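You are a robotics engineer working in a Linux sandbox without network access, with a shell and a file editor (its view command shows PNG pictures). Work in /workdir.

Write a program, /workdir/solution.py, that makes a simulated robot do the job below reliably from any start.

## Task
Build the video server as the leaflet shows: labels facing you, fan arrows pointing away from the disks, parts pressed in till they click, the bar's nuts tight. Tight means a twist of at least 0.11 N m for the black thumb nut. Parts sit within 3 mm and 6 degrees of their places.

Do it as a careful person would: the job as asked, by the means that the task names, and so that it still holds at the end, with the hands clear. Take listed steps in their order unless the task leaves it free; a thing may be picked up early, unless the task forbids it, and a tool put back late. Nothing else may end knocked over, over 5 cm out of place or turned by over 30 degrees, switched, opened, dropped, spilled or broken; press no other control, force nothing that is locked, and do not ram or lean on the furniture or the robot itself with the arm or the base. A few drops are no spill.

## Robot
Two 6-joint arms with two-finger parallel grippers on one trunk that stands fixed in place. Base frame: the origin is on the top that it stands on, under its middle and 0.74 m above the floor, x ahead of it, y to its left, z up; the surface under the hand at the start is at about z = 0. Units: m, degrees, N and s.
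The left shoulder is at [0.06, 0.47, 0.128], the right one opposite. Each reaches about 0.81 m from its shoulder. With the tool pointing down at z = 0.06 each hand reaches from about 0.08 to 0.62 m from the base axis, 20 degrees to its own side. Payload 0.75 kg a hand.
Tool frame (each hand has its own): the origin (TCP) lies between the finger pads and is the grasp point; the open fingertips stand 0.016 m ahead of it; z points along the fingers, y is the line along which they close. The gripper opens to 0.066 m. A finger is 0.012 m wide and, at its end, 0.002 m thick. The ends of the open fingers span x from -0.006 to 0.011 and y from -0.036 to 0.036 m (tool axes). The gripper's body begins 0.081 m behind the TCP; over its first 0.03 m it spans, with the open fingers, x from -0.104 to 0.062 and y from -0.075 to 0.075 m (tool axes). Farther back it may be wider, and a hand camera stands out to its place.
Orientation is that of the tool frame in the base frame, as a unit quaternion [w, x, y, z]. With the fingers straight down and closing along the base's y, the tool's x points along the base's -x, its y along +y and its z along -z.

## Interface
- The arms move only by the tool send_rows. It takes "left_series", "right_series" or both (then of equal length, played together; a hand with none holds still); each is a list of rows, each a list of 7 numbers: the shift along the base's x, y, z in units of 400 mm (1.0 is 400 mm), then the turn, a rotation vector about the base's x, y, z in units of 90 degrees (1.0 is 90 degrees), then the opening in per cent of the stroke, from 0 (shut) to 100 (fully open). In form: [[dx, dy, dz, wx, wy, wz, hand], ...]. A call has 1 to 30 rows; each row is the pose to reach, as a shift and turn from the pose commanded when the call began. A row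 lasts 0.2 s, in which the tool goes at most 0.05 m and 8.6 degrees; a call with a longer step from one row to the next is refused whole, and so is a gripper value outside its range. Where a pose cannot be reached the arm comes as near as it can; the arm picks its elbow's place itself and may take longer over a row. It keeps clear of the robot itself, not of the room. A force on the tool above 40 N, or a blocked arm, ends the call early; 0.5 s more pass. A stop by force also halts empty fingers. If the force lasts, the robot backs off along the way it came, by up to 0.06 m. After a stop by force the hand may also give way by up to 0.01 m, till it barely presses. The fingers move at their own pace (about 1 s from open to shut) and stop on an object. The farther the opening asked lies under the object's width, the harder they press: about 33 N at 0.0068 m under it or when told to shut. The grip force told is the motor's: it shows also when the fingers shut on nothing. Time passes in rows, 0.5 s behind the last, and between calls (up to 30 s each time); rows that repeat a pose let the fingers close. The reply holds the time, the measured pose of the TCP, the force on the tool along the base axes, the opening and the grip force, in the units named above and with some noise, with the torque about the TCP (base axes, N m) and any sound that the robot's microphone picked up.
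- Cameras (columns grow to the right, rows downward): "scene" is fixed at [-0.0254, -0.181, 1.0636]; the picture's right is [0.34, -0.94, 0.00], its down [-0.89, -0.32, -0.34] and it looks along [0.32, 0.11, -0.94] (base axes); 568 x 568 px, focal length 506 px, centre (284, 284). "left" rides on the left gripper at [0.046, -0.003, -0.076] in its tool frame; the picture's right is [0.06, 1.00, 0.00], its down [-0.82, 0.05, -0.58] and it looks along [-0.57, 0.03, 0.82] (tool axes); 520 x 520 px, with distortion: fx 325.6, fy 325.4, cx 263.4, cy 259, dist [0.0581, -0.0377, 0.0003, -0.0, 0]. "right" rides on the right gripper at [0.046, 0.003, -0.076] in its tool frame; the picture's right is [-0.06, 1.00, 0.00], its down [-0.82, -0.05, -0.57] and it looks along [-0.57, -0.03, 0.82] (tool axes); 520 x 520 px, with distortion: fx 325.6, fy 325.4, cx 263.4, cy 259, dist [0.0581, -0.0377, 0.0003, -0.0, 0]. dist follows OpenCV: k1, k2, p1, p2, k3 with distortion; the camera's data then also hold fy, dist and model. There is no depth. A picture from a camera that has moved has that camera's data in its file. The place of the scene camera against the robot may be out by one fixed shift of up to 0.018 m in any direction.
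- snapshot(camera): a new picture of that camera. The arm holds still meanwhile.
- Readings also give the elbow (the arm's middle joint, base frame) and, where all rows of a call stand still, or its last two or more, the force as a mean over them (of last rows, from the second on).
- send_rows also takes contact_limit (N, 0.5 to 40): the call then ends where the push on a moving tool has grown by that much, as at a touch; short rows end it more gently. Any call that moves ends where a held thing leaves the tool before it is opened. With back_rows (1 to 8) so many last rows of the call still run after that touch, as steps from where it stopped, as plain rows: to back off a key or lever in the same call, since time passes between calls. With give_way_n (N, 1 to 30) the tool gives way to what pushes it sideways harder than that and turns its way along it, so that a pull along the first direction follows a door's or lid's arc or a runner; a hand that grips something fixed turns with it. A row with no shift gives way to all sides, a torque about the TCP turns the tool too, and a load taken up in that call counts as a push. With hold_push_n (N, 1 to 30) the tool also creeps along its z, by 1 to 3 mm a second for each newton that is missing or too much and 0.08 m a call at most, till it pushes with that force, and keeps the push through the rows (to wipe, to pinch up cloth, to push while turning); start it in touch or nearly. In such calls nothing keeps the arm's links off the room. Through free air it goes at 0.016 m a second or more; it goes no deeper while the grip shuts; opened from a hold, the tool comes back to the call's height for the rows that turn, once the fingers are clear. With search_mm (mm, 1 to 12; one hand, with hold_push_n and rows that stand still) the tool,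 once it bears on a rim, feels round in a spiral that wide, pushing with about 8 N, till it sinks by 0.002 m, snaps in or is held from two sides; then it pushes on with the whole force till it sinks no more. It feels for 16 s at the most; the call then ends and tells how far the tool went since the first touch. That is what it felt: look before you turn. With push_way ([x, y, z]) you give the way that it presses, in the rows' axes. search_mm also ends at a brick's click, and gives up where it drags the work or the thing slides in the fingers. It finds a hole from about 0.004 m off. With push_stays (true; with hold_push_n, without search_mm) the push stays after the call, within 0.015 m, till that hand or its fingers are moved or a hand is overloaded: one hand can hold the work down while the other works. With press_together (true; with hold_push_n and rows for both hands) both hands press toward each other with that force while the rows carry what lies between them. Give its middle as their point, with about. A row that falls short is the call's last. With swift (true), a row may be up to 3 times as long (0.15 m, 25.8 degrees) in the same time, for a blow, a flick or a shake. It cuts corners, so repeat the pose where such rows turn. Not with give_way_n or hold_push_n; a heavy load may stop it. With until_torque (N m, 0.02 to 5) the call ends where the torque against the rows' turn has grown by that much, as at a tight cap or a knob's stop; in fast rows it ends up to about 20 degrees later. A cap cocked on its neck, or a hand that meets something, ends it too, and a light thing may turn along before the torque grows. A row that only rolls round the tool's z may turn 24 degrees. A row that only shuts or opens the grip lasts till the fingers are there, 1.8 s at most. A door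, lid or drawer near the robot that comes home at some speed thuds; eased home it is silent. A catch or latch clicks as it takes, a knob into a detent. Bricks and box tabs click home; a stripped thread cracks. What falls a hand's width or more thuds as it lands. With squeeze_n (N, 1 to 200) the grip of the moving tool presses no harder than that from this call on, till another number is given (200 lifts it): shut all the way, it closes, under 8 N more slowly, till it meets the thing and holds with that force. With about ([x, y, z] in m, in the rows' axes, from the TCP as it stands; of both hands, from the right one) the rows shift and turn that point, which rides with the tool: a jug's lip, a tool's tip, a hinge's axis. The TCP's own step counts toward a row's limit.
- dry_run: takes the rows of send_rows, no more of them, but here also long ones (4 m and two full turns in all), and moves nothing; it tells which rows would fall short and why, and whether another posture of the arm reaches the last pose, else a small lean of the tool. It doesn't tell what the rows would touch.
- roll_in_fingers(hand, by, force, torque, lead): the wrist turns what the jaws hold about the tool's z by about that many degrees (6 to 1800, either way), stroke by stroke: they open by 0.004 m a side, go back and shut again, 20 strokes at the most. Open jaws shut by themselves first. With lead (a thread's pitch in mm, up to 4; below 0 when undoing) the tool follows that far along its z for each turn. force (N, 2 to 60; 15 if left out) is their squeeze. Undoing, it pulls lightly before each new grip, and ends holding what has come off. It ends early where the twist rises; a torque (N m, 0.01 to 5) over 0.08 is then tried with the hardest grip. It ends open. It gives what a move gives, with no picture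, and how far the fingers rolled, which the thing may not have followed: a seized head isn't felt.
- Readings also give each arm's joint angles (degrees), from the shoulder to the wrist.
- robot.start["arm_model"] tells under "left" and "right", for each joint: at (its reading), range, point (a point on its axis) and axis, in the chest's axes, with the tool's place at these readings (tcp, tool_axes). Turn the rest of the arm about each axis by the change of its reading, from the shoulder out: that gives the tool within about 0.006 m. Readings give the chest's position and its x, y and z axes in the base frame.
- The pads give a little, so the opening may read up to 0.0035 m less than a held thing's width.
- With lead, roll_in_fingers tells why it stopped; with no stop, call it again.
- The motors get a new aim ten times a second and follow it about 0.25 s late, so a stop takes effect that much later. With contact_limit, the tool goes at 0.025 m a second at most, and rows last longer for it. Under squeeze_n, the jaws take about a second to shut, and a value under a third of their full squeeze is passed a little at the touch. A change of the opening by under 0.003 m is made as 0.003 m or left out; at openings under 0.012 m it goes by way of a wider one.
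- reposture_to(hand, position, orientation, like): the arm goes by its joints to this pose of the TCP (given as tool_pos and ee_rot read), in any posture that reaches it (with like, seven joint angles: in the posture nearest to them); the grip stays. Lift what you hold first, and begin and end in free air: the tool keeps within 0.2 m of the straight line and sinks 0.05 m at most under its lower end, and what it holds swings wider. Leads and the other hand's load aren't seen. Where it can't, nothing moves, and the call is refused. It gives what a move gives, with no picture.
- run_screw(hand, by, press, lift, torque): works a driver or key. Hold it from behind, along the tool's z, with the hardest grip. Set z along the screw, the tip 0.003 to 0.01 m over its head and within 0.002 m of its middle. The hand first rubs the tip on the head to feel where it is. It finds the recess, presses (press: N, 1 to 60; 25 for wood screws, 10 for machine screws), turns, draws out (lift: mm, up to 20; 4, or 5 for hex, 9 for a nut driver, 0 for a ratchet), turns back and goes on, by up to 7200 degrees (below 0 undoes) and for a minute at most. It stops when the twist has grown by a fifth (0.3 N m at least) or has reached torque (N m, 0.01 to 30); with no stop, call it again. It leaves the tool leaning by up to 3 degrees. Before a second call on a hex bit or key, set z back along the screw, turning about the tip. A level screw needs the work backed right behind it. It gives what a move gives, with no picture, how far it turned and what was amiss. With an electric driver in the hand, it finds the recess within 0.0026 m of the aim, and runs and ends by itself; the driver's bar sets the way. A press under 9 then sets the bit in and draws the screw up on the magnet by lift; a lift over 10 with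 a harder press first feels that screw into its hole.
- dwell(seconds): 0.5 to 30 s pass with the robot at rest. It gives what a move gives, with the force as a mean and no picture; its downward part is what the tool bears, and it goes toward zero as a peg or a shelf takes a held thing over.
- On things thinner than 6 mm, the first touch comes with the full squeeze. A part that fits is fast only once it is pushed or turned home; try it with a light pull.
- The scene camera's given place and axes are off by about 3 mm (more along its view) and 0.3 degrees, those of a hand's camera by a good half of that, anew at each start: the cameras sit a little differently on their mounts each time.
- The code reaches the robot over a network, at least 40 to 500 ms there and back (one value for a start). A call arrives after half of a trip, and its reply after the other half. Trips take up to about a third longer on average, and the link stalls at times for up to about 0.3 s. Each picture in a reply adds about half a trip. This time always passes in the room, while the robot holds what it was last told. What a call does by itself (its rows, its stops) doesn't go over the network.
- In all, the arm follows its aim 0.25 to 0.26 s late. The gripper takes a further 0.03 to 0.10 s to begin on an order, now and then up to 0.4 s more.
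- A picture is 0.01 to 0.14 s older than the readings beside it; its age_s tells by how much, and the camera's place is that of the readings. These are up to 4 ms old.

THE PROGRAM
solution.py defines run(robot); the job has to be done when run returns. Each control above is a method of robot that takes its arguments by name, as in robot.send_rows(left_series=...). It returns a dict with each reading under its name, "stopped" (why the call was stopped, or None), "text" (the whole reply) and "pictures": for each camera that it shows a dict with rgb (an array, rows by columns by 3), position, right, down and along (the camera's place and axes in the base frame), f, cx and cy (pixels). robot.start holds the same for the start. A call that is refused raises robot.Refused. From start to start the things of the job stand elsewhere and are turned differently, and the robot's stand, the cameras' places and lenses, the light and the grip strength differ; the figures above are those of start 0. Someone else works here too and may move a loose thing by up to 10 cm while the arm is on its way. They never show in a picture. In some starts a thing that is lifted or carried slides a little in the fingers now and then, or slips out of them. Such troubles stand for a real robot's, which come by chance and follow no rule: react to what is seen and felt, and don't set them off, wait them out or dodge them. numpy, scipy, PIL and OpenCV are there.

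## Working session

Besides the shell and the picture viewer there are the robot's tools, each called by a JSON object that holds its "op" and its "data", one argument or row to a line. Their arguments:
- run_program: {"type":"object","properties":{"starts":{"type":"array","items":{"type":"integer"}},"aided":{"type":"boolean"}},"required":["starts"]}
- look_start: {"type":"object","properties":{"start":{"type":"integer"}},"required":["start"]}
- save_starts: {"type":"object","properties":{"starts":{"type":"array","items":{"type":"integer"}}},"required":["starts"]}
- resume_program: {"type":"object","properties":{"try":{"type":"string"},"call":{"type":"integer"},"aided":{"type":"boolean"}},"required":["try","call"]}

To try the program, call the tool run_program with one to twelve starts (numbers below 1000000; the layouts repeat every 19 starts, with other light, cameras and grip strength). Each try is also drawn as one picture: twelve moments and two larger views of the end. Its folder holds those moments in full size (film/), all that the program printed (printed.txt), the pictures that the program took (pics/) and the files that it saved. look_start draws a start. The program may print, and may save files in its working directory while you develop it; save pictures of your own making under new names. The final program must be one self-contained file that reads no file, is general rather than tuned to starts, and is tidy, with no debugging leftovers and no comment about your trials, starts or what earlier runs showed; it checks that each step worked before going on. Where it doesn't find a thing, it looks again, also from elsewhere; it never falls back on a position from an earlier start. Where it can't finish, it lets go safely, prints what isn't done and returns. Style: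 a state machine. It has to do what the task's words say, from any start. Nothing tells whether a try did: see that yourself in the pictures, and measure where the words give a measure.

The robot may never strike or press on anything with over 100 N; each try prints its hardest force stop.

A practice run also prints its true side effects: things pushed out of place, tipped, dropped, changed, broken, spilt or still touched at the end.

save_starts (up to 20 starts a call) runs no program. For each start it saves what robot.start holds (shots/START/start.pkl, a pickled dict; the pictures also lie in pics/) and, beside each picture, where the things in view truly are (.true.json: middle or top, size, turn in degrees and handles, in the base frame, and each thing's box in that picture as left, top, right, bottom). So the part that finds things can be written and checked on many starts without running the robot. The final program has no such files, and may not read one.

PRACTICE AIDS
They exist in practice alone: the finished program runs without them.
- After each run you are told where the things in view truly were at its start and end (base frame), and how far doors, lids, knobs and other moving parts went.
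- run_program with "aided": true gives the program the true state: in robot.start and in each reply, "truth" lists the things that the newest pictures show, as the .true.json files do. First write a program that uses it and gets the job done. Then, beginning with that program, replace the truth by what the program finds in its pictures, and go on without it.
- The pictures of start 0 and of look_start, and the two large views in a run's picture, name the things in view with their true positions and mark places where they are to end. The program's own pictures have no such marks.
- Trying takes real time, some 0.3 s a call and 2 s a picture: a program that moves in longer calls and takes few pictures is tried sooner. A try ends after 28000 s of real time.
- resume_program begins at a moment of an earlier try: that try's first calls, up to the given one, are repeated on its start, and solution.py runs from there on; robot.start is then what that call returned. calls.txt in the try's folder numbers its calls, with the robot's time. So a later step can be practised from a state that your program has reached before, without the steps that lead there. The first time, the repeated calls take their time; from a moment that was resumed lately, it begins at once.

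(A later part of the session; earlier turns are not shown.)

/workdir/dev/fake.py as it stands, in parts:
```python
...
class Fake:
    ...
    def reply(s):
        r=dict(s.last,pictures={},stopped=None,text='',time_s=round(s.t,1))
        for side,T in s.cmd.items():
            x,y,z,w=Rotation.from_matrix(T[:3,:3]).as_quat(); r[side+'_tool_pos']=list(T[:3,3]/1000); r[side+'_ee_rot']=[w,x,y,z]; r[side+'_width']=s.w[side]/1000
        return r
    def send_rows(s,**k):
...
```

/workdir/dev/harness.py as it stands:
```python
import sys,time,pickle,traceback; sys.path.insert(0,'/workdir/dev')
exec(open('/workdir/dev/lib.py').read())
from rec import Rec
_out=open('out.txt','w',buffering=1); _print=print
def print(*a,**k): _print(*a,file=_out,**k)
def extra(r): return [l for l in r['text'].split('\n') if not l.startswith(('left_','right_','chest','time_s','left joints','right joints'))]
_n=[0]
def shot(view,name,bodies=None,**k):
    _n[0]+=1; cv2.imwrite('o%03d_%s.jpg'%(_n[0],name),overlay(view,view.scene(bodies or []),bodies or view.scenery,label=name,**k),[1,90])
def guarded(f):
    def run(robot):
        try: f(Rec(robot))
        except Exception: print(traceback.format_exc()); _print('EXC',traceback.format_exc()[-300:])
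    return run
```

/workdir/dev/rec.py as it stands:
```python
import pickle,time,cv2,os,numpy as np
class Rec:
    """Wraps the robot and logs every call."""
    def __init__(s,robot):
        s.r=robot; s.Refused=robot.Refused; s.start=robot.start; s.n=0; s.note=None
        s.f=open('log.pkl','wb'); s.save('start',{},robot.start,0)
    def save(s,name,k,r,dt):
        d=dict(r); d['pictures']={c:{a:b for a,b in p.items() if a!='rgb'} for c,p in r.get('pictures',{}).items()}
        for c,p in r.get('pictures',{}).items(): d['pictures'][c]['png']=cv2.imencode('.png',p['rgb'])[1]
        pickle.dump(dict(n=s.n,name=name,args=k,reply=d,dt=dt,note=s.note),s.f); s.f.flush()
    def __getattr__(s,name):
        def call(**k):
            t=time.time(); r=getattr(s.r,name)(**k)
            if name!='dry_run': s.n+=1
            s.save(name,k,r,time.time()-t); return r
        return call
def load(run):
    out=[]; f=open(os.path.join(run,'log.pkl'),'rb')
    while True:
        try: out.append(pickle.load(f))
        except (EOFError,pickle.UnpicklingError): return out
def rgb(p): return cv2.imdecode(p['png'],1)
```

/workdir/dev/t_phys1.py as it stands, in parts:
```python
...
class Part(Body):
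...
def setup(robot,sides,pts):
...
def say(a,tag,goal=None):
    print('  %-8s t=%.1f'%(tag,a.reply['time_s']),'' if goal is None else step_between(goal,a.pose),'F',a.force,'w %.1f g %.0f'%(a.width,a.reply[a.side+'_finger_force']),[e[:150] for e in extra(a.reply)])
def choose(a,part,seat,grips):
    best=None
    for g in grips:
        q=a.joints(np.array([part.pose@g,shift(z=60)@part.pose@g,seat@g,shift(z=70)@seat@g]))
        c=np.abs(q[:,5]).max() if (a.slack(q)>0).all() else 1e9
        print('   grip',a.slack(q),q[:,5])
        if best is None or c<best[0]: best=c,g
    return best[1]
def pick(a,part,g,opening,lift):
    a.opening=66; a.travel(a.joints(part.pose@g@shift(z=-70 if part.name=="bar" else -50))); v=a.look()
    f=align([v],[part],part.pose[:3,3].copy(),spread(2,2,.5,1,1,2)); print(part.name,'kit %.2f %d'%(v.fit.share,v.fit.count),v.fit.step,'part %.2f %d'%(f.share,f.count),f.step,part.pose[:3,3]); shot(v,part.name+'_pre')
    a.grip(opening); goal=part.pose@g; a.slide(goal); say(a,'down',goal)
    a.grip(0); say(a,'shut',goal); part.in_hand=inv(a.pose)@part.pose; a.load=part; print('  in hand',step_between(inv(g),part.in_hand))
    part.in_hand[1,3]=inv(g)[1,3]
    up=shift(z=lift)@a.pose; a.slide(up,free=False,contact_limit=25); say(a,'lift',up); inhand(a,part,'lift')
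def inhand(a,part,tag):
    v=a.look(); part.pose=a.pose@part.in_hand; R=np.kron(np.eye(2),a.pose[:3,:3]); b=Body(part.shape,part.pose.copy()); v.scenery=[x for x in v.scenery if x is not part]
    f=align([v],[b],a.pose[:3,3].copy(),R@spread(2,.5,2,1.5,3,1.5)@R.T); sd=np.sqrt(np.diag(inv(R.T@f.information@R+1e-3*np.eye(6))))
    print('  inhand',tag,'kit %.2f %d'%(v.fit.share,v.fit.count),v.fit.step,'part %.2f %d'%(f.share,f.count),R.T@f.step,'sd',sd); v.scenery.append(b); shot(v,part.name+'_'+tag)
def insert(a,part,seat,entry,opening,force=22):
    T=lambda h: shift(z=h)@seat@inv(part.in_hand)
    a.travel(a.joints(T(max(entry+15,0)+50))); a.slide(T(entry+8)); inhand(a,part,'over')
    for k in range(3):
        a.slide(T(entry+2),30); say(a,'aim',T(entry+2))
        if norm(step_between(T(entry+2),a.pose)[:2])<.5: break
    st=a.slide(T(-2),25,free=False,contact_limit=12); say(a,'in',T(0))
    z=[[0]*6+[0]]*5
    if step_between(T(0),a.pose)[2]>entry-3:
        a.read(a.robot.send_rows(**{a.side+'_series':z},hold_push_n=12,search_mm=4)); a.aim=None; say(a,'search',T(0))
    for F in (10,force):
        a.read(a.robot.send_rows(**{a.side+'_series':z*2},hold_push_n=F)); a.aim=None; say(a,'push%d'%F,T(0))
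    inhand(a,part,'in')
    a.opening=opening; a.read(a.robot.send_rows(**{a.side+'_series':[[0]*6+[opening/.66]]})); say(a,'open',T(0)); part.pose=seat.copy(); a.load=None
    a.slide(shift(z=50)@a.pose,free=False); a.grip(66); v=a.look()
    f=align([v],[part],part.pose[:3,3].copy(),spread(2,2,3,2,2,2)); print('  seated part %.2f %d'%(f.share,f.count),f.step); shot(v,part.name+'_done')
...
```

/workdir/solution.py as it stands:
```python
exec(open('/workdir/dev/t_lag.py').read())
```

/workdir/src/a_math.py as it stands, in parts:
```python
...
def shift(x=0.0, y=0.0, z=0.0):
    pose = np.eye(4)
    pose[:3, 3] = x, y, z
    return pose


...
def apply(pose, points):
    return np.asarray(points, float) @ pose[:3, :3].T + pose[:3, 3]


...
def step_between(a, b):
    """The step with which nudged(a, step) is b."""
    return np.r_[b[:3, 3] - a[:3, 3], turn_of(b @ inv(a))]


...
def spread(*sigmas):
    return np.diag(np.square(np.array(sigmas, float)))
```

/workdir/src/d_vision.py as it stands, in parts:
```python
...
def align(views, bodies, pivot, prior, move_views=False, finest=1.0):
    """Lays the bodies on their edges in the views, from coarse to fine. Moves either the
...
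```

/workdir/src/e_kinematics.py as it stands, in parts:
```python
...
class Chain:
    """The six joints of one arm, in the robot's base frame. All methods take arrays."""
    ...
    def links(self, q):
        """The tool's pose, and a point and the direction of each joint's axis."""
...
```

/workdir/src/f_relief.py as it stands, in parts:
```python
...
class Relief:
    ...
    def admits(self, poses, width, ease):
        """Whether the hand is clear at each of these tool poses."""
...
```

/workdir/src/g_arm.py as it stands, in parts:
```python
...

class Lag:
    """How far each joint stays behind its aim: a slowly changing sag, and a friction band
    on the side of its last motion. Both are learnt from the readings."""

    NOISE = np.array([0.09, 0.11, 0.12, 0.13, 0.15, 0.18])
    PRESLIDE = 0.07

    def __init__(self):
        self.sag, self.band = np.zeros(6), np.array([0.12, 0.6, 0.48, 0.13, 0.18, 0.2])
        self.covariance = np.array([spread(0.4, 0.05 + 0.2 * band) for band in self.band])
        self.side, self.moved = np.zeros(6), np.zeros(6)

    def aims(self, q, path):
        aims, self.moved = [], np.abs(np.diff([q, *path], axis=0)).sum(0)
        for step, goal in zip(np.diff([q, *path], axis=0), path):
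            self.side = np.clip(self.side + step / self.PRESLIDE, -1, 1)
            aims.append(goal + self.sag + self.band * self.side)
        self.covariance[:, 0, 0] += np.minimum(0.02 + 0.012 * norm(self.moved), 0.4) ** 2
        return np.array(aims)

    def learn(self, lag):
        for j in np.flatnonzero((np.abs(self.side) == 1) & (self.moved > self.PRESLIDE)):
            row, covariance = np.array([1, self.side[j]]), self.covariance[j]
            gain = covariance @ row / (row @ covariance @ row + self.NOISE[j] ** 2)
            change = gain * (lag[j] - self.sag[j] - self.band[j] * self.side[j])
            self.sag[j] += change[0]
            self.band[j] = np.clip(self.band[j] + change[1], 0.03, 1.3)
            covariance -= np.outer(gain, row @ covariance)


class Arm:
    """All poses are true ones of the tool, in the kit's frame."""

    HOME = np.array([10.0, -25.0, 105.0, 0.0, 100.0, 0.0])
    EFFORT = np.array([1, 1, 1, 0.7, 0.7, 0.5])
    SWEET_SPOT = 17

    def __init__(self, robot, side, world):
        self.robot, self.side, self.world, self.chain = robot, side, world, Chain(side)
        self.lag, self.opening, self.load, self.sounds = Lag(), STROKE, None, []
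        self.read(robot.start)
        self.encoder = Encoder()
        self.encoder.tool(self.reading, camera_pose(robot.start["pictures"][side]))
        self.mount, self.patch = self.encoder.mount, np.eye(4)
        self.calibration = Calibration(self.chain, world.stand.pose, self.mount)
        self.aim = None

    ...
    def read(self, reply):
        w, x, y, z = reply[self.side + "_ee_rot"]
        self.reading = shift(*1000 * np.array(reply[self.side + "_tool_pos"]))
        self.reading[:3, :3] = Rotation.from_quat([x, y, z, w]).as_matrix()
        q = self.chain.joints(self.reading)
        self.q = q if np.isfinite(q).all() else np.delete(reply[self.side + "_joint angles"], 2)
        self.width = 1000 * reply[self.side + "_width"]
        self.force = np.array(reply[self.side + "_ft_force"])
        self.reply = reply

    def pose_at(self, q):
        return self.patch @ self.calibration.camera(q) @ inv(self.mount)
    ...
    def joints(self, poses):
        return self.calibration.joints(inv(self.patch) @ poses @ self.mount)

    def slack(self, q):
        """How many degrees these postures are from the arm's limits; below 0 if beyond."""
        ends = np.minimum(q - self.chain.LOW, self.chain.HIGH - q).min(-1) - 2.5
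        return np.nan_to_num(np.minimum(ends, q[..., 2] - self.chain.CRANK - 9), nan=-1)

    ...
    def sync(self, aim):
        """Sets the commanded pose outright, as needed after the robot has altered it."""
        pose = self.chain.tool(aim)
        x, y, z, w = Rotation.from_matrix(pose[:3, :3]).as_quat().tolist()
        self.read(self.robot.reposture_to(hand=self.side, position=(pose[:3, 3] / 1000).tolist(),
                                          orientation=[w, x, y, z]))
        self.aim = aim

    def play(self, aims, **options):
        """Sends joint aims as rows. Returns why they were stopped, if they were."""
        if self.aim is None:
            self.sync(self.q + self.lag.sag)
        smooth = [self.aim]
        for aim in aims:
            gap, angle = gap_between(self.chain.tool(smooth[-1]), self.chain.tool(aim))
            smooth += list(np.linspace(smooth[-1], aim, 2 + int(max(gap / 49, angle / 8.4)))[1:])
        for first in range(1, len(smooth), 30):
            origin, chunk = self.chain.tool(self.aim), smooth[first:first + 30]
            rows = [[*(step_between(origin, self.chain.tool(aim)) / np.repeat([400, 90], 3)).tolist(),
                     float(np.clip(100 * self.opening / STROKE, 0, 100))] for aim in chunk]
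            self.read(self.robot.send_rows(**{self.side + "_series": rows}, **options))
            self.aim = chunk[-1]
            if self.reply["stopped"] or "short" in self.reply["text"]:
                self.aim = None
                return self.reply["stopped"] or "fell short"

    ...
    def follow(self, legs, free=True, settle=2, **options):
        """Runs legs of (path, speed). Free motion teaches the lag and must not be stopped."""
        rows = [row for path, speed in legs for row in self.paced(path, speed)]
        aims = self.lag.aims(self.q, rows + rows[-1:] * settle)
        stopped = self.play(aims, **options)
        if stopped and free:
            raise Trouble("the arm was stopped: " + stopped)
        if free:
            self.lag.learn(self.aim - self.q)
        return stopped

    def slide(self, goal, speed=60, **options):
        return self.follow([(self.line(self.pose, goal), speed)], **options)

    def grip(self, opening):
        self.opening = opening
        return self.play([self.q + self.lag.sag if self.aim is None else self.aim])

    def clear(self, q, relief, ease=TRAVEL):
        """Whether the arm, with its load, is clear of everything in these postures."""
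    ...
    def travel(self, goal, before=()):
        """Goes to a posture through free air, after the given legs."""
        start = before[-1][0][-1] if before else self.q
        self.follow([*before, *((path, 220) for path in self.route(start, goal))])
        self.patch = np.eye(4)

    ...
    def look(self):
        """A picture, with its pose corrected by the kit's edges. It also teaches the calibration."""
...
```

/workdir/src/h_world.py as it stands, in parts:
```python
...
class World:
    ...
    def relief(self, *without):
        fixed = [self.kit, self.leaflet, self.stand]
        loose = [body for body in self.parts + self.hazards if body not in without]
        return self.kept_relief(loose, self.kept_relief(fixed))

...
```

```bash
cd /workdir; python - <<'E'
p='src/g_arm.py'; s=open(p).read()
i=s.index('class Lag:'); j=s.index('class Arm:')
s=s[:i]+'''class Lag:
    """How far each joint stays behind its aim: a sag, and a friction band on the side of its
    last motion. Both grow with the arm's weight on the joint, and are learnt from the readings."""

    TYPICAL = np.array([[0, 0, 0.12, 0], [0, -1.5, 0.17, 0.8], [0, -1.35, 0.15, 0.62],
                        [0, -4.5, 0.1, 2], [0, -4.5, 0.15, 2], [0, -5, 0.14, 2]])
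    NOISE = np.array([0.12, 0.14, 0.21, 0.14, 0.19, 0.18])
    GIVE = np.array([0.18, 0.18, 0.157, 0.62, 0.62, 0.62])
    PRESLIDE = 0.07

    def __init__(self, chain):
        self.chain, self.values = chain, self.TYPICAL.copy()
        self.covariance = np.array([spread(0.1, 0.01 + 0.22 * abs(sag), 0.04, 0.01 + 0.2 * band)
                                    for _, sag, _, band in self.TYPICAL])
        self.side, self.moved, self.weight = np.zeros(6), np.zeros(6), 0.0

    def terms(self, q, side):
        """What the values are multiplied by, and the sag under the load."""
        pose, points, axes = self.chain.links(q)
        elbow, wrist, hand, load = (np.cross(point - points, axes)[:, 2] / 1000 for point in (
            points[2], points[3], apply(pose, (-10, 0, -100)), pose[:3, 3]))
        lever = hand + 0.3 * wrist + 0.5 * elbow * (np.arange(6) < 2)
        return np.c_[np.ones(6), lever, side, side * np.abs(lever)], -self.GIVE * self.weight * load

    def aim(self, q, side=np.zeros(6)):
        terms, sag = self.terms(q, side)
        return q + sag + (terms * self.values).sum(1)

    def aims(self, q, path):
        aims, steps = [], np.diff([q, *path], axis=0)
        for step, goal in zip(steps, path):
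            self.side = np.clip(self.side + step / self.PRESLIDE, -1, 1)
            aims.append(self.aim(goal, self.side))
        self.moved = np.abs(steps).sum(0)
        self.covariance[:, 0, 0] += min(0.015 + 0.001 * norm(self.moved), 0.06) ** 2
        return np.array(aims)

    def learn(self, q, aim):
        terms, misses = self.terms(q, self.side)[0], aim - self.aim(q, self.side)
        for j in np.flatnonzero((np.abs(self.side) == 1) & (self.moved > 0.4) & (np.abs(misses) < 1)):
            covariance = self.covariance[j]
            gain = covariance @ terms[j] / (terms[j] @ covariance @ terms[j] + self.NOISE[j] ** 2)
            self.values[j] += gain * misses[j]
            covariance -= np.outer(gain, terms[j] @ covariance)


'''+s[j:]
s=s.replace("= Lag(), STROKE","= Lag(self.chain), STROKE").replace("self.sync(self.q + self.lag.sag)","self.sync(self.lag.aim(self.q))")
s=s.replace("self.lag.learn(self.aim - self.q)","self.lag.learn(self.q, self.aim)").replace("[self.q + self.lag.sag if self.aim is None else self.aim]","[self.lag.aim(self.q) if self.aim is None else self.aim]")
s=s.replace('''        self.reply = reply
''','''        self.reply = reply
        self.sounds += reply.get("heard", "").replace(",", " ").split()
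''')
s=s.replace('''    def grip(self, opening):''','''    def settle_at(self, goal, tolerance=0.7):
        """Goes to a pose, and again if it lands too far beside it."""
        for attempt in range(4):
            self.slide(shift(z=0.4 * (2 - attempt)) @ goal, 60)
            miss = step_between(goal, self.pose)
            if norm(miss[:2]) < tolerance * (1 + 0.2 * attempt):
                break

    def push(self, force, seconds=0.6, **options):
        """Presses straight down, with the rows standing still."""
        rows = [[0.0] * 6 + [100 * self.opening / STROKE]] * round(seconds / 0.2)
        way = (self.reading @ inv(self.pose))[:3, :3] @ -Z
        self.read(self.robot.send_rows(**{self.side + "_series": rows}, hold_push_n=force,
                                       push_way=way.tolist(), **options))
        self.aim = None

    def grip(self, opening):''')
open(p,'w').write(s)
E
python - <<'E'
import sys; sys.path.insert(0,'/workdir/dev')
from rec import load
print([c['reply']['heard'] for c in load('/workdir/runs/008_start12') if 'heard' in c['reply']])
exec(open('/workdir/dev/lib.py').read()); import pickle
R=pickle.load(open('/tmp/R.pkl','rb')); E=[]
for k,rows in R.items():
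    lag=Lag(Chain(k[1])); e=[]
    for q,y,side,_,dq,n,aim in rows:
        lag.side=side.copy(); lag.moved=np.abs(dq); lag.covariance[:,0,0]+=min(0.015+0.001*norm(dq),.06)**2
        e.append(np.where(side!=0,aim-lag.aim(q,side),np.nan)); lag.learn(q,aim)
    E.append(e)
print('first 8',np.sqrt(np.nanmean(np.vstack([e[:8] for e in E])**2,0)),'rest',np.sqrt(np.nanmean(np.vstack([e[8:] for e in E])**2,0)))
E
grep -E "^(sink|mem|card)|seated|search|push22| in  " runs/008_start12/out.txt | sed 's/  */ /g' | cut -c1-100 | head -24
```

```text
['snap', 'snap', 'snap']
first 8 [0.15 0.19 0.34 0.14 0.27 0.19] rest [0.12 0.15 0.22 0.17 0.2  0.2 ]
sink kit 0.76 562 [ 1.23 0.89 0.32 -0.39 0.07 -0.01] part 0.39 680 [ 0.26 -0.62 -0.07 0.17 -0.35 -0.
 in t=48.2 [-1.38 -0.26 2.19 0.06 0.12 0.25] F [-0.8 -3. -2. ] w 39.0 g 33 ["stopped in row 3 (right
 push22 t=53.6 [-0.36 1.67 1.08 1.1 -0.32 -0.25] F [-1.3 -3.3 24.2] w 39.0 g 34 []
 seated part 0.43 699 [-1.86 0.56 1.21 -0.06 4.47 -1.73]
mem0 kit 0.85 593 [ 0.23 0.3 0.82 0.03 -0.04 -0.02] part 0.49 328 [ 3.2 -5.28 0.07 0.02 -0.17 0.1 ] 
 in t=79.9 [ 1.62 -1.68 6.39 0.01 -0.16 -0.15] F [-4.1 -6. -2. ] w 2.3 g 33 ["stopped in row 5 (righ
 push22 t=85.3 [ 3.41 -1. 5.58 0.08 -0.57 -0.15] F [-3.2 -6.3 26.9] w 2.3 g 32 []
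 seated part 0.82 225 [ 0.93 1.74 2.56 -0.9 1. -0.3 ]
mem1 kit 0.87 598 [-0.17 0.19 0.53 -0.02 -0.02 -0.04] part 0.43 320 [ 3.57 -4.13 0.02 -0.09 0.39 0.1
 in t=110.9 [-0.09 -1.19 15.62 -0.47 0.07 0.28] F [-4.7 -5.7 -1.8] w 2.3 g 33 ["stopped in row 4 (ri
 search t=115.6 [ 1.63 -1.41 6.22 -0.38 0.15 0.76] F [-0.5 -0.8 -1.3] w 2.3 g 33 ['the right tool we
 push22 t=121.0 [ 2.03 -1.14 6.01 0.25 -0.36 0.59] F [-6.3 -7.3 25.3] w 2.3 g 33 []
 seated part 0.75 240 [ 0.34 -0.16 1.6 0.41 -0.38 0.47]
card kit 0.81 574 [ 0.02 0.25 0.46 -0.06 -0.05 0.03] part 0.48 357 [ 0.09 -0.81 0.78 0.07 0.02 -0.16
 in t=144.9 [-0.01 2.84 13.45 0.72 -0.61 -0.56] F [-5.1 -5.5 -3.3] w 0.0 g 33 ["stopped in row 5 (ri
 push22 t=150.3 [ 1.99 3.01 10.93 1.59 -1.36 -0.48] F [-4. -5.3 21.4] w 0.4 g 33 []
 seated part 0.65 310 [ 0.02 3.1 9.29 -5.28 -0.13 -0.55]
 in t=180.2 [-1.44 0.17 1.76 -0.31 -0.28 -0.06] F [ 2.2 -5.5 12. ] w 14.4 g 33 []
 push22 t=185.6 [-1.63 0.41 1.56 -1.05 -0.68 -0.08] F [-1.3 2. 23.6] w 14.4 g 33 []
 seated part 0.94 137 [0.25 0.95 3.26 0.77 0. 0.03]
 in t=213.5 [ 1.18 -1.34 32.35 -0.57 -0.12 -0.13] F [-1. -0.8 -1. ] w 14.4 g 33 ["stopped in row 2 (
 search t=217.3 [-1.19 -1.62 0.63 -0.26 0.23 -0.22] F [ 3. -4.4 4.3] w 14.4 g 33 ['the left tool wen
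 push22 t=222.8 [-1.86 -0.7 -0.66 -1. -0.34 -0.07] F [-3.2 3.9 22.3] w 14.4 g 33 ['heard: snap']
 seated part 0.93 137 [-0.11 1.39 2.27 0.84 0.03 -0.03]
```

```bash
cd /workdir; cat >> dev/harness.py <<'E'
def truth(start=None):
    """true parts in the kit frame: list of (name, centre, yaw, tilt)"""
    import json,glob
    if start is None: start=int(os.getcwd().split('start')[-1]) if 'start' in os.getcwd() else 1
    T=[]
    for f in glob.glob(f'/workdir/shots/{start%19}/pics/*.true.json'):
        for t in json.load(open(f))['things']:
            c=np.array(t['centre'])*1e3
            if not any(n==t['name'] and norm(c-d)<3 for n,d,*_ in T): T.append((t['name'],c,t.get('yaw'),t.get('tilt')))
    o=[c for n,c,*_ in T if n=='disk clamp bar'][0]-[10,205,20]; o[2]=0
    return [(n,c-o,y,t) for n,c,y,t in T]
E
python - <<'E'
s=open('/workdir/dev/t_phys1.py').read()
s=s[:s.index('def pick(')]+'''
def pick(a,part,g,opening,lift,prior,weight=0):
    a.opening=66; a.travel(a.joints(part.pose@g@shift(z=-70 if part.name=="bar" else -55))); v=a.look()
    f=align([v],[part],part.pose[:3,3].copy(),prior); print(part.name,'kit %.2f %d'%(v.fit.share,v.fit.count),v.fit.step,'part %.2f %d'%(f.share,f.count),f.step,part.pose[:3,3]); shot(v,part.name+'_pre')
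    a.grip(opening); goal=part.pose@g; a.slide(goal); say(a,'down',goal); before=a.pose
    a.grip(0); say(a,'shut',goal); part.in_hand=inv(a.pose)@part.pose; a.load=part; print('  in hand',step_between(inv(g),part.in_hand))
    part.in_hand[1,3]=inv(g)[1,3]; a.lag.weight=weight
    up=shift(z=lift)@a.pose; a.slide(up,free=False,contact_limit=25); say(a,'lift',up); inhand(a,part,'lift')
'''+s[s.index('def inhand('):s.index('def insert(')]+'''
def insert(a,part,seat,entry,opening,force=30):
    T=lambda h: shift(z=h)@seat@inv(part.in_hand)
    a.travel(a.joints(T(max(entry+15,0)+50))); a.slide(T(entry+10)); say(a,'over',T(entry+10)); inhand(a,part,'over')
    a.settle_at(T(entry+3)); say(a,'aim',T(entry+3))
    if part.name.startswith('nut'):
        a.push(5); say(a,'touch',T(0)); inhand(a,part,'touch')
        for k in range(5):
            a.read(a.robot.roll_in_fingers(hand=a.side,by=1800 if k else 360,force=15,torque=0.16,lead=0.8)); a.aim=None; say(a,'roll',T(0)); print(extra(a.reply))
            if k==0: v=a.look(); shot(v,'nut_roll')
            if 'tight' in a.reply['text'] or 'twist' in a.reply['text'] or 'torque' in a.reply['text']: break
        a.opening=a.width
    else:
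        a.push(10,search_mm=4); say(a,'search',T(0))
        if force and step_between(T(0),a.pose)[2]<5:
            for F in (15,20,25,30):
                if a.sounds: break
                a.push(F,1.0); say(a,'push%d'%F,T(0))
        a.sounds=[]
        a.sync(a.lag.aim(a.q)); say(a,'sync',T(0)); inhand(a,part,'in')
        a.grip(opening); say(a,'open',T(0))
    part.pose=seat.copy(); a.load=None; a.lag.weight=0
    a.slide(shift(z=50)@a.pose,free=False); a.grip(66); v=a.look()
    f=align([v],[part],part.pose[:3,3].copy(),spread(1,1,3,2,2,2)); print('  seated part %.2f %d'%(f.share,f.count),f.step); shot(v,part.name+'_done')
def down(z,yaws=(90,-90),x=3.0): return [shift(0,0,z+16)@rz(a)@shift(x=x)@ry(180) for a in yaws]
@guarded
def run(robot):
    w,A=setup(robot,('right','left'),{'right':[(0,-280),(0,-90)],'left':[(0,280),(0,84)]})
    P=lambda n,s,*p: w.parts.append(Part(n,s,shift(*p))) or w.parts[-1]
    mem=[P('mem%d'%k,MEMORY,*r,23) for k,r in enumerate(MEMORY_RACKS)]; card=P('card',CARD,*CARD_RACK,34); bar=P('bar',BAR,*BAR_RACK,20); sink=P('sink',SINK,130,-205,22)
    disks={n:P(n,DISKS[n],*r,46.3) for n,r in zip(('green','red','blue','yellow'),DISK_RACKS)}
    TR=truth(); tight=spread(.2,.3,.2,.3,.2,.2); loose=spread(2,2,.3,.3,.3,2)
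    fans=[P('fan%d'%c[0],FAN,*c) for n,c,y,t in TR if n=='case fan' and c[2]>35]; power=[P('power',POWER,*c) for n,c,y,t in TR if n=='power module' and c[2]>29]
    nuts=[P('nut%d'%c[0],NUT,*c) for n,c,y,t in TR if n=='black thumb nut']
    jobs=[('right',sink,shift(CPU_X,PCB_Y,34.9),down(0),52,30,5,loose,0),
          ('right',mem[0],shift(MEMORY_XS[0],PCB_Y,PCB+15),down(6),12,35,17,tight,30),('right',mem[1],shift(MEMORY_XS[1],PCB_Y,PCB+15),down(-2),12,35,17,tight,30),
          ('right',card,shift(CARD_X,PCB_Y,PCB+26),down(8),14,35,17,tight,30)]
    jobs+=[('right',p,shift(POWER_X,PCB_Y,PCB+23),down(5),35,35,10,loose,30) for p in power]
    jobs+=[('right',p,shift(x,FAN_Y,FLOOR+30),down(12,(0,180)),35,35,15,loose,30) for p,x in zip(fans,FAN_XS)]
    jobs+=[('left',disks[n],shift(x,DISK_Y,PCB+38),down(38-d),23,35,38,tight,30) for n,x,d in zip(('red','yellow'),DISK_XS,(20,24,14,20))]
    jobs+=[('left',bar,shift(0,DISK_Y,POST_TOP+3),down(-2.5,(0,180)),28,35,14,tight,0)]
    jobs+=[('left',p,shift(x,DISK_Y,POST_TOP+12),down(-4,(0,90,180,-90),0),32,35,8,loose,0) for p,x in zip(nuts,(-STUD_X,STUD_X))]
    for side,part,seat,grips,opening,lift,entry,prior,force in jobs:
        a=A[side]
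        if side=='left' and norm(A['right'].q-Arm.HOME)>5: A['right'].travel(Arm.HOME)
        try:
            g=choose(a,part,seat,grips,w.relief(part),opening); pick(a,part,g,opening,lift,prior,2*(part in disks.values())); insert(a,part,seat,entry,opening,force)
        except Trouble as e:
            print('TROUBLE',e); a.grip(opening); a.load=None; a.slide(shift(z=60)@a.pose,free=False)
'''
s=s.replace('''def choose(a,part,seat,grips):''','''def choose(a,part,seat,grips,relief,opening):''').replace("if (a.slack(q)>0).all() else 1e9","+500*(~relief.admits(np.array([part.pose@g,seat@g]),opening,TIGHT)).sum() if (a.slack(q)>0).all() else 1e9").replace("        print('   grip',a.slack(q),q[:,5])\n","").replace("    return best[1]","    print('   grip cost',best[0]); return best[1]")
s=s.replace("[e[:150] for e in extra(a.reply)]","[e[-75:] for e in extra(a.reply)]")
open('/workdir/dev/t_phys2.py','w').write(s)
E
echo "exec(open('/workdir/dev/t_phys2.py').read())" > solution.py
cat >> dev/fake.py <<'E'
    def roll_in_fingers(s,**k): return dict(s.reply(),text='tight')
E
cd /tmp/w; python - <<'E' 2>&1 | tail -5
exec(open('/workdir/dev/t_phys2.py').read()); exec(open('/workdir/dev/fake.py').read())
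f=Fake(); run(f); _print(f.t)
E
grep -E "cost|TROU|Error" out.txt | tr '\n' ' '
```

```text
251.70000000000024
   grip cost 55.095064280673114    grip cost 49.028501918263366    grip cost 55.15946196123767    grip cost 60.97815046984729    grip cost 67.3112823206834    grip cost 58.72994409755185    grip cost 549.5419343588624    grip cost 558.8024078099786    grip cost 129.1812755756305    grip cost 564.2408329330473    grip cost 1044.2312682096358 TROUBLE there is no clear way 
```

```bash
cd /workdir; python - <<'E'
s=open('/workdir/dev/t_phys2.py').read()
s=s.replace('''a.travel(a.joints(part.pose@g@shift(z=-70 if part.name=="bar" else -55)))''','''Q=a.joints(np.array([part.pose@g@shift(z=-h) for h in (55,70,90,110,130)])); a.travel(Q[a.clear(Q,a.world.relief()).argmax()])''')
s=s.replace("(20,24,14,20)","(14,18)").replace("down(-4,(0,90,180,-90),0),32","down(-4,range(0,360,30),0),30")
open('/workdir/dev/t_phys2.py','w').write(s)
E
cd /tmp/w; python - <<'E' 2>&1 | tail -5
exec(open('/workdir/dev/t_phys2.py').read()); exec(open('/workdir/dev/fake.py').read())
f=Fake(); run(f); _print(f.t)
E
grep -E "cost|TROU|Error" out.txt | tr '\n' ' '
```

```text
261.7000000000003
   grip cost 55.095064280673114    grip cost 49.028501918263366    grip cost 55.15946196123767    grip cost 60.97815046984729    grip cost 67.3112823206834    grip cost 58.72994409755185    grip cost 49.5412246903145    grip cost 58.799475397144356    grip cost 629.1788986181391    grip cost 34.22820234950574    grip cost 1014.2087541994481 TROUBLE there is no clear way 
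```

{"op": "run_program", "data": {
  "starts": [1,12]
}}

```text
start 1: the program ran to its end; ended at 869 s after 234 calls; force stops 0; side effects: none; picture: runs/010_start1/film.png
truly, at the start (base frame, m): disk clamp bar middle [0.345, 0.185, 0.02], turned -90.0 degrees; heat sink middle [0.465, -0.225, 0.022], turned -90.0 degrees; red disk drive middle [0.33, 0.285, 0.046], turned -90.0 degrees; yellow disk drive middle [0.42, 0.285, 0.046], turned -90.0 degrees; green disk drive middle [0.285, 0.285, 0.046], turned -90.0 degrees; blue disk drive middle [0.375, 0.285, 0.046], turned -90.0 degrees; black thumb nut middle [0.495, 0.284, 0.014], turned 5.0 degrees; case fan middle [0.28, -0.225, 0.038], turned -90.0 degrees; push pin middle [0.456, -0.151, 0.015], turned -34.0 degrees; black thumb nut middle [0.249, 0.327, 0.014], turned -69.0 degrees; case fan middle [0.37, -0.225, 0.038], turned -90.0 degrees; push pin middle [0.557, -0.278, 0.007], turned -51.0 degrees; memory module middle [0.28, -0.325, 0.023], turned -90.0 degrees; memory module middle [0.322, -0.325, 0.023], turned -90.0 degrees; camera power card middle [0.367, -0.33, 0.034], turned -90.0 degrees; power module middle [0.401, -0.384, 0.021], turned -89.0 degrees
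truly, at the end (base frame, m): disk clamp bar middle [0.334, 0.064, 0.096], turned -90.0 degrees; heat sink middle [0.271, -0.11, 0.034], turned -91.0 degrees; red disk drive middle [0.281, 0.064, 0.055], turned -90.0 degrees; yellow disk drive middle [0.317, 0.064, 0.055], turned -90.0 degrees; green disk drive middle [0.284, 0.285, 0.046], turned -90.0 degrees; blue disk drive middle [0.375, 0.285, 0.046], turned -90.0 degrees; black thumb nut middle [0.251, 0.064, 0.108], turned -44.0 degrees; case fan middle [0.293, -0.026, 0.045], turned -90.0 degrees; push pin middle [0.455, -0.151, 0.015], turned -34.0 degrees; black thumb nut middle [0.419, 0.064, 0.11], turned 119.0 degrees; case fan middle [0.377, -0.026, 0.045], turned -90.0 degrees; push pin middle [0.557, -0.278, 0.007], turned -51.0 degrees; memory module middle [0.319, -0.11, 0.038], turned -90.0 degrees; memory module middle [0.347, -0.11, 0.033], turned -90.0 degrees; camera power card middle [0.378, -0.11, 0.049], turned -90.0 degrees; power module middle [0.401, -0.384, 0.021], turned -89.0 degrees

start 12: the program ran to its end; ended at 651 s after 225 calls; force stops 0; side effects: none; picture: runs/010_start12/film.png
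truly, at the start (base frame, m): disk clamp bar middle [0.345, 0.185, 0.02], turned -90.0 degrees; heat sink middle [0.465, -0.225, 0.022], turned -90.0 degrees; red disk drive middle [0.33, 0.285, 0.046], turned -90.0 degrees; yellow disk drive middle [0.42, 0.285, 0.046], turned -90.0 degrees; green disk drive middle [0.285, 0.285, 0.046], turned -90.0 degrees; blue disk drive middle [0.375, 0.285, 0.046], turned -90.0 degrees; black thumb nut middle [0.459, 0.294, 0.014], turned 65.0 degrees; case fan middle [0.604, -0.352, 0.013], turned 122.0 degrees; black thumb nut middle [0.134, 0.185, 0.006], turned -161.0 degrees; case fan middle [0.32, -0.482, 0.013], turned 37.0 degrees; memory module middle [0.28, -0.325, 0.023], turned -90.0 degrees; memory module middle [0.322, -0.325, 0.023], turned -90.0 degrees; camera power card middle [0.367, -0.33, 0.034], turned -90.0 degrees; power module middle [0.417, -0.33, 0.031], turned -90.0 degrees; video server chassis middle [0.335, -0.017, 0.058], turned -90.0 degrees; video server kit board middle [0.355, -0.02, 0.017], turned -90.0 degrees
truly, at the end (base frame, m): disk clamp bar middle [0.334, 0.065, 0.096], turned -90.0 degrees; heat sink middle [0.27, -0.11, 0.034], turned -90.0 degrees; red disk drive middle [0.28, 0.064, 0.055], turned -90.0 degrees; yellow disk drive middle [0.316, 0.064, 0.055], turned -90.0 degrees; green disk drive middle [0.284, 0.285, 0.046], turned -90.0 degrees; blue disk drive middle [0.374, 0.285, 0.046], turned -90.0 degrees; black thumb nut middle [0.25, 0.064, 0.109], turned 152.0 degrees; case fan middle [0.604, -0.352, 0.013], turned 122.0 degrees; push pin middle [0.502, -0.425, 0.007], turned 172.0 degrees; black thumb nut middle [0.418, 0.065, 0.11], turned -22.0 degrees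; case fan middle [0.32, -0.482, 0.013], turned 37.0 degrees; push pin middle [0.396, -0.474, 0.007], turned 72.0 degrees; memory module middle [0.319, -0.11, 0.04], turned -90.0 degrees; memory module middle [0.346, -0.108, 0.04], turned -91.0 degrees; camera power card middle [0.377, -0.11, 0.045], turned -90.0 degrees; power module middle [0.412, -0.109, 0.04], turned -90.0 degrees
```

```bash
cd /workdir; c(){ grep -vE "cost|^  (lift|shut|sync)|in hand" $1 | sed -e 's/  */ /g' -e 's/kit [0-9. ]*\[[^]]*\]//' -e 's/sd \[.*//' -e 's/the commanded pose is now the measured one//' -e 's/the [a-z]* tool went since the first touch//' -e 's/ \[\]//' | cut -c1-190; }; c runs/010_start1/out.txt | sed -n '3,86p'
```

```text
sink  part 0.39 681 [ 0.13 -0.24 0.01 0.04 -0.12 -0.05] [ 130.13 -205.24 22.01]
 down t=38.6 [-0.64 0.19 0.68 0.21 -0.25 0.25] F [0.4 1.2 4.8] w 52.0 g 0
 inhand lift  part 0.42 678 [ 0.74 -0.8 -1.62 -1.34 -0.07 0.29] 
 over t=47.9 [ 0.18 0.29 -0.15 -0.25 -0.05 0.28] F [0.6 1.6 5.5] w 39.0 g 29
 inhand over  part 0.40 698 [ 0.12 -0.85 -1.54 -1.3 0.81 0.59] 
 aim t=49.6 [ 0.19 -0.14 0.11 -0. 0.11 0.05] F [0.7 2.9 3.7] w 39.0 g 29
 search t=67.5 [ 0.43 0.15 -2.49 0.99 -0.14 0.75] F [-2.2 5. 11.8] w 39.0 g 29 [': [-0.0002, 0.0002, -0.001]']
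 inhand in  part 0.42 698 [ 0.16 0.79 -2.72 1.93 1.34 0.09] 
 open t=69.8 [ 0.44 0.5 -2.35 1. -0.06 0.74] F [2.2 3.9 0.5] w 52.0 g 0
 seated part 0.44 698 [ 0.11 0.36 -1.07 0.14 0.37 0.68]
mem0  part 0.52 346 [-0.11 -0.29 -0.02 -0. 0.01 0.1 ] [ -55.11 -305.29 22.98]
 down t=79.7 [ 0.44 -0.73 0.29 0.01 -0.04 0.28] F [1.8 1.9 5.1] w 11.7 g 0
 inhand lift  part 0.81 174 [-0.43 -0.11 2.42 0.62 -1.2 -0.17] 
 over t=88.9 [ 0.66 -1.43 0.85 -0.02 -0.07 0.2 ] F [1.5 1.9 4.2] w 0.2 g 29
 inhand over  part 0.76 152 [ 0.05 -0.26 1.47 -0.1 -0.8 -0.07] 
 aim t=91.7 [ 0.58 -0.27 0.71 0. -0.05 0.21] F [1.5 1.4 4.9] w 0.2 g 29
 search t=97.5 [-0.9 -0.02 5. 0.77 -0.42 0.04] F [-1.9 -2.1 -1.8] w 0.2 g 29 [': [-0.0015, -0.0005, -0.0102]', 'gain, or is held from two sides; ']
 inhand in  part 0.73 133 [ 0.61 -0.02 -0.37 0.56 -0.87 -0.3 ] 
 open t=99.8 [-0.78 0.18 5.14 0.76 -0.4 0.02] F [ 1. 1.9 -0.8] w 12.2 g 0
 seated part 0.79 244 [ 0.01 0.14 1.86 1.29 -0.47 0.27]
mem1  part 0.52 352 [ 0. -0.28 -0.02 0.03 -0.02 0.11] [ -13. -305.28 22.98]
 down t=110.0 [ 0.27 -0.88 -0.15 0.09 0.15 0.2 ] F [1.5 1.3 5.3] w 12.1 g 0
 inhand lift  part 0.80 199 [-0.32 -0.2 2.64 0.69 -0.85 -0.09] 
 over t=119.1 [-0.75 -0.15 0.19 -0.02 -0.26 0.28] F [0.9 2.1 5. ] w 2.5 g 29
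 inhand over  part 0.78 180 [ 0.33 -0.14 0.7 0.46 -2.81 -0.32] 
 aim t=120.8 [ 0.23 -0.41 0.19 -0.16 -0.2 0.24] F [1.9 2.5 4.5] w 2.5 g 29
 search t=132.3 [-0.65 -0.03 0.35 0.69 -0.64 -0.16] F [-4.9 -6.4 -5. ] w 2.5 g 29 [': [-0.0009, -0.0001, -0.0098]', 'heard: snap', 'gain, or is held from two sides; ']
 inhand in  part 0.70 150 [ 1.61 -0.08 -0.65 1.05 -0.37 -0.04] 
 open t=134.5 [-0.42 0.04 0.44 0.66 -0.71 -0. ] F [2.4 3.2 1. ] w 12.5 g 0
 seated part 0.79 238 [-0.24 -0.3 -0.24 1.88 -0.87 0.23]
card  part 0.35 345 [-0.03 -0.48 0.07 -0.18 0.01 -0.08] [ 31.97 -310.48 34.07]
 down t=145.3 [ 0.55 -0.98 -0.23 0.07 0.08 -0.23] F [2.1 0. 5. ] w 14.2 g 0
 inhand lift  part 0.45 216 [-2. -0.01 0.25 0.69 0.68 0.37] 
 over t=154.7 [-0.15 -0.01 -0.11 -0.2 -0.02 -0.01] F [1.3 2.2 4.3] w 0.2 g 28
 inhand over  part 0.68 186 [-0.29 -0.04 -0.19 0.61 -0.73 0.22] 
 aim t=156.3 [ 0.58 -0.14 0.93 -0.17 -0.04 -0.14] F [0.6 0.9 5.1] w 0.2 g 28
 search t=159.6 [ 0.76 -0.28 5.39 0.01 -0.01 0.08] F [-3.8 -4.9 -0.3] w 0.2 g 28 [': [-0.0001, -0.0001, -0.0053]', 'gain, or is held from two sides; ']
 inhand in  part 0.73 187 [ 0.13 0. -1.7 0.08 -0.1 0.16] 
 open t=161.8 [ 0.75 -0.1 5.15 -0.17 -0. 0.06] F [-1.3 -1.4 -1.6] w 14.2 g 0
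 seated part 0.68 302 [ 0.69 0.11 5.89 0.06 -0.12 0.04]
fan-55  part 0.72 264 [ 0.42 -0.33 -0.63 -0.57 0.11 0.41] [ -54.58 -205.33 37.37]
 down t=173.3 [ 0.31 -0.37 0.04 -0.14 0.01 0.32] F [1. 0. 4.] w 34.8 g 0
 inhand lift  part 0.80 225 [-0.92 -0.73 1.18 -1.55 0.74 0.06] 
 over t=182.5 [ 0.19 0.11 0.94 0. -0. -0.14] F [1.8 2.2 5.6] w 24.1 g 29
 inhand over  part 0.66 218 [-1. -0.48 1.03 -2.33 -1.67 0.41] 
 aim t=184.1 [ 0.5 0.46 0.64 -0.01 -0. -0.13] F [1.3 2.5 4.4] w 24.1 g 29
 search t=189.8 [ 0.58 -0.29 -0.2 0.36 -0.54 0.07] F [3.2 5.4 3.2] w 24.0 g 29 [': [-0.0003, -0.0006, -0.0143]', 'gain, or is held from two sides; ']
 push15 t=191.4 [ 0.94 -0.17 -0.67 1.06 -0.86 0.09] F [ 0. -0.9 17.3] w 24.0 g 29
 push20 t=193.1 [ 0.34 -0.27 -1.5 1.3 -0.96 0.1 ] F [-1.2 -2.6 22.5] w 24.0 g 29 ['heard: snap']
 inhand in  part 0.78 176 [-0.98 0.09 0.38 0.61 1.74 0.05] 
 open t=195.4 [ 0.1 -0.35 -1.07 1.18 -0.93 0.16] F [-3. -5.1 -3.1] w 35.0 g 0
 seated part 0.85 220 [-1.28 -0.85 -0.84 -1.73 3.12 -0.02]
fan35  part 0.75 262 [ 0.62 -0.62 -0.96 -0.55 0. 0.3 ] [ 35.62 -205.62 37.04]
 down t=205.2 [ 0.64 -0.21 0.28 -0.1 0.03 0.06] F [ 1.6 -0.1 6. ] w 35.0 g 0
 inhand lift  part 0.83 236 [-0.6 -0.52 0.5 -0.96 0.62 -0.13] 
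 over t=214.8 [ 0.16 -1.29 -5.66 -0.64 0.22 -0.18] F [4.8 6.6 3.6] w 24.1 g 28
 inhand over  part 0.70 205 [ 0.24 -0.42 -0.93 0.06 2. -0.12] 
 aim t=216.4 [-0.28 0.24 -1.13 -0.28 0.22 0. ] F [14.5 20.6 0.6] w 24.1 g 29
 search t=227.2 [-0.38 -1.73 -1.95 3.49 -2.39 0.02] F [1.7 4.2 1.4] w 24.1 g 29 [': [-0.0008, -0.0008, -0.0014]', 'heard: snap', 'gain, or is held from two sides; ']
 inhand in  part 0.79 177 [-0.98 0.36 -0.01 1.64 2.55 -0.07] 
 open t=229.5 [-0.8 -1.28 -1.89 3.48 -2.4 -0.09] F [4.3 5.8 0.7] w 35.1 g 0
 seated part 0.85 201 [-0.42 -0.53 -1.24 -0.99 1.67 0.03]
red  part 0.50 132 [-0.24 -0.01 -0. 0.04 -0.16 -0.05] [ -5.24 304.99 46.3 ]
 down t=244.5 [ 0.36 -0.99 0.46 0.12 0.11 -0.08] F [ 1.5 -1.6 5.2] w 23.4 g 0
 inhand lift  part 0.81 107 [-0.17 0.18 0.02 0.19 -0.16 -0.09] 
 over t=254.1 [ 0.71 -0.54 0.93 0.06 -0.11 -0.02] F [ 1.3 -0.8 3.5] w 14.5 g 29
 inhand over  part 0.90 107 [ 0.22 0.14 -0.74 -0.16 0.55 -0.13] 
 aim t=255.8 [ 0.32 -0.44 0.72 0.18 0.14 -0.07] F [ 6.7 -13.4 0.1] w 14.5 g 29
 search t=273.7 [-0.62 0.31 -0.3 -2.88 -1.21 0.05] F [-0.5 3.1 -3.1] w 14.5 g 29 [': [-0.0006, 0.0, -0.0016]', 'heard: snap', 'gain, or is held from two sides; ']
 inhand in  part 1.00 105 [ 0.01 0.24 -0.94 0.26 3.03 -0.05] 
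 open t=276.7 [-0.31 0.52 -0.2 -2.89 -1.12 0.08] F [-1.4 2.6 -1.8] w 22.6 g 0
 seated part 0.95 133 [-0.03 0.99 1.69 0.23 -0.25 0.08]
yellow  part 0.48 137 [-0.11 -0.34 0.09 0.13 -0.07 0.03] [ 84.89 304.66 46.39]
 down t=287.0 [-0.58 1.21 -0.04 -0.11 -0.15 0.15] F [ 3. -0.5 4.3] w 23.1 g 0
 inhand lift  part 0.74 107 [ 0.38 -0.22 -0.57 -0.54 -0.09 0.1 ] 
 over t=298.5 [ 0.07 0.66 -0.05 -0.23 -0.01 0.01] F [ 1.4 -0.9 4. ] w 14.5 g 29
 inhand over  part 0.99 106 [ 1.07 -0.24 -1.39 -0.57 0.29 0.03] 
 aim t=301.4 [-0.23 0.25 -0.28 0.1 0. -0.12] F [-3.1 3.8 -1.2] w 14.5 g 29
 search t=309.3 [ 0.03 -1.17 0.29 -0.68 -0.84 0.04] F [-1.5 3.3 -0.5] w 14.5 g 29 [': [-0.0002, 0.0005, -0.0302]', 'gain, or is held from two sides; ']
 push15 t=310.9 [ 0.15 -1.07 0.09 -1.25 -1.25 -0.03] F [ 1.4 -0.2 16.6] w 14.6 g 28
 push20 t=312.5 [ 0.37 -1.06 -0.02 -1.49 -1.49 -0.1 ] F [-2. 1.4 21.2] w 14.6 g 29
 push25 t=314.2 [ 0.48 -1.16 -0.11 -1.73 -1.58 -0.1 ] F [-2.9 5.1 27.1] w 14.6 g 29
 push30 t=315.8 [-0.02 -0.97 -1.01 -1.81 -1.66 -0.09] F [-5.2 7.9 31.5] w 14.6 g 29 ['heard: snap']
 inhand in  part 0.99 109 [ 0.74 0.31 -1.56 0.8 2.14 -0.03] 
```

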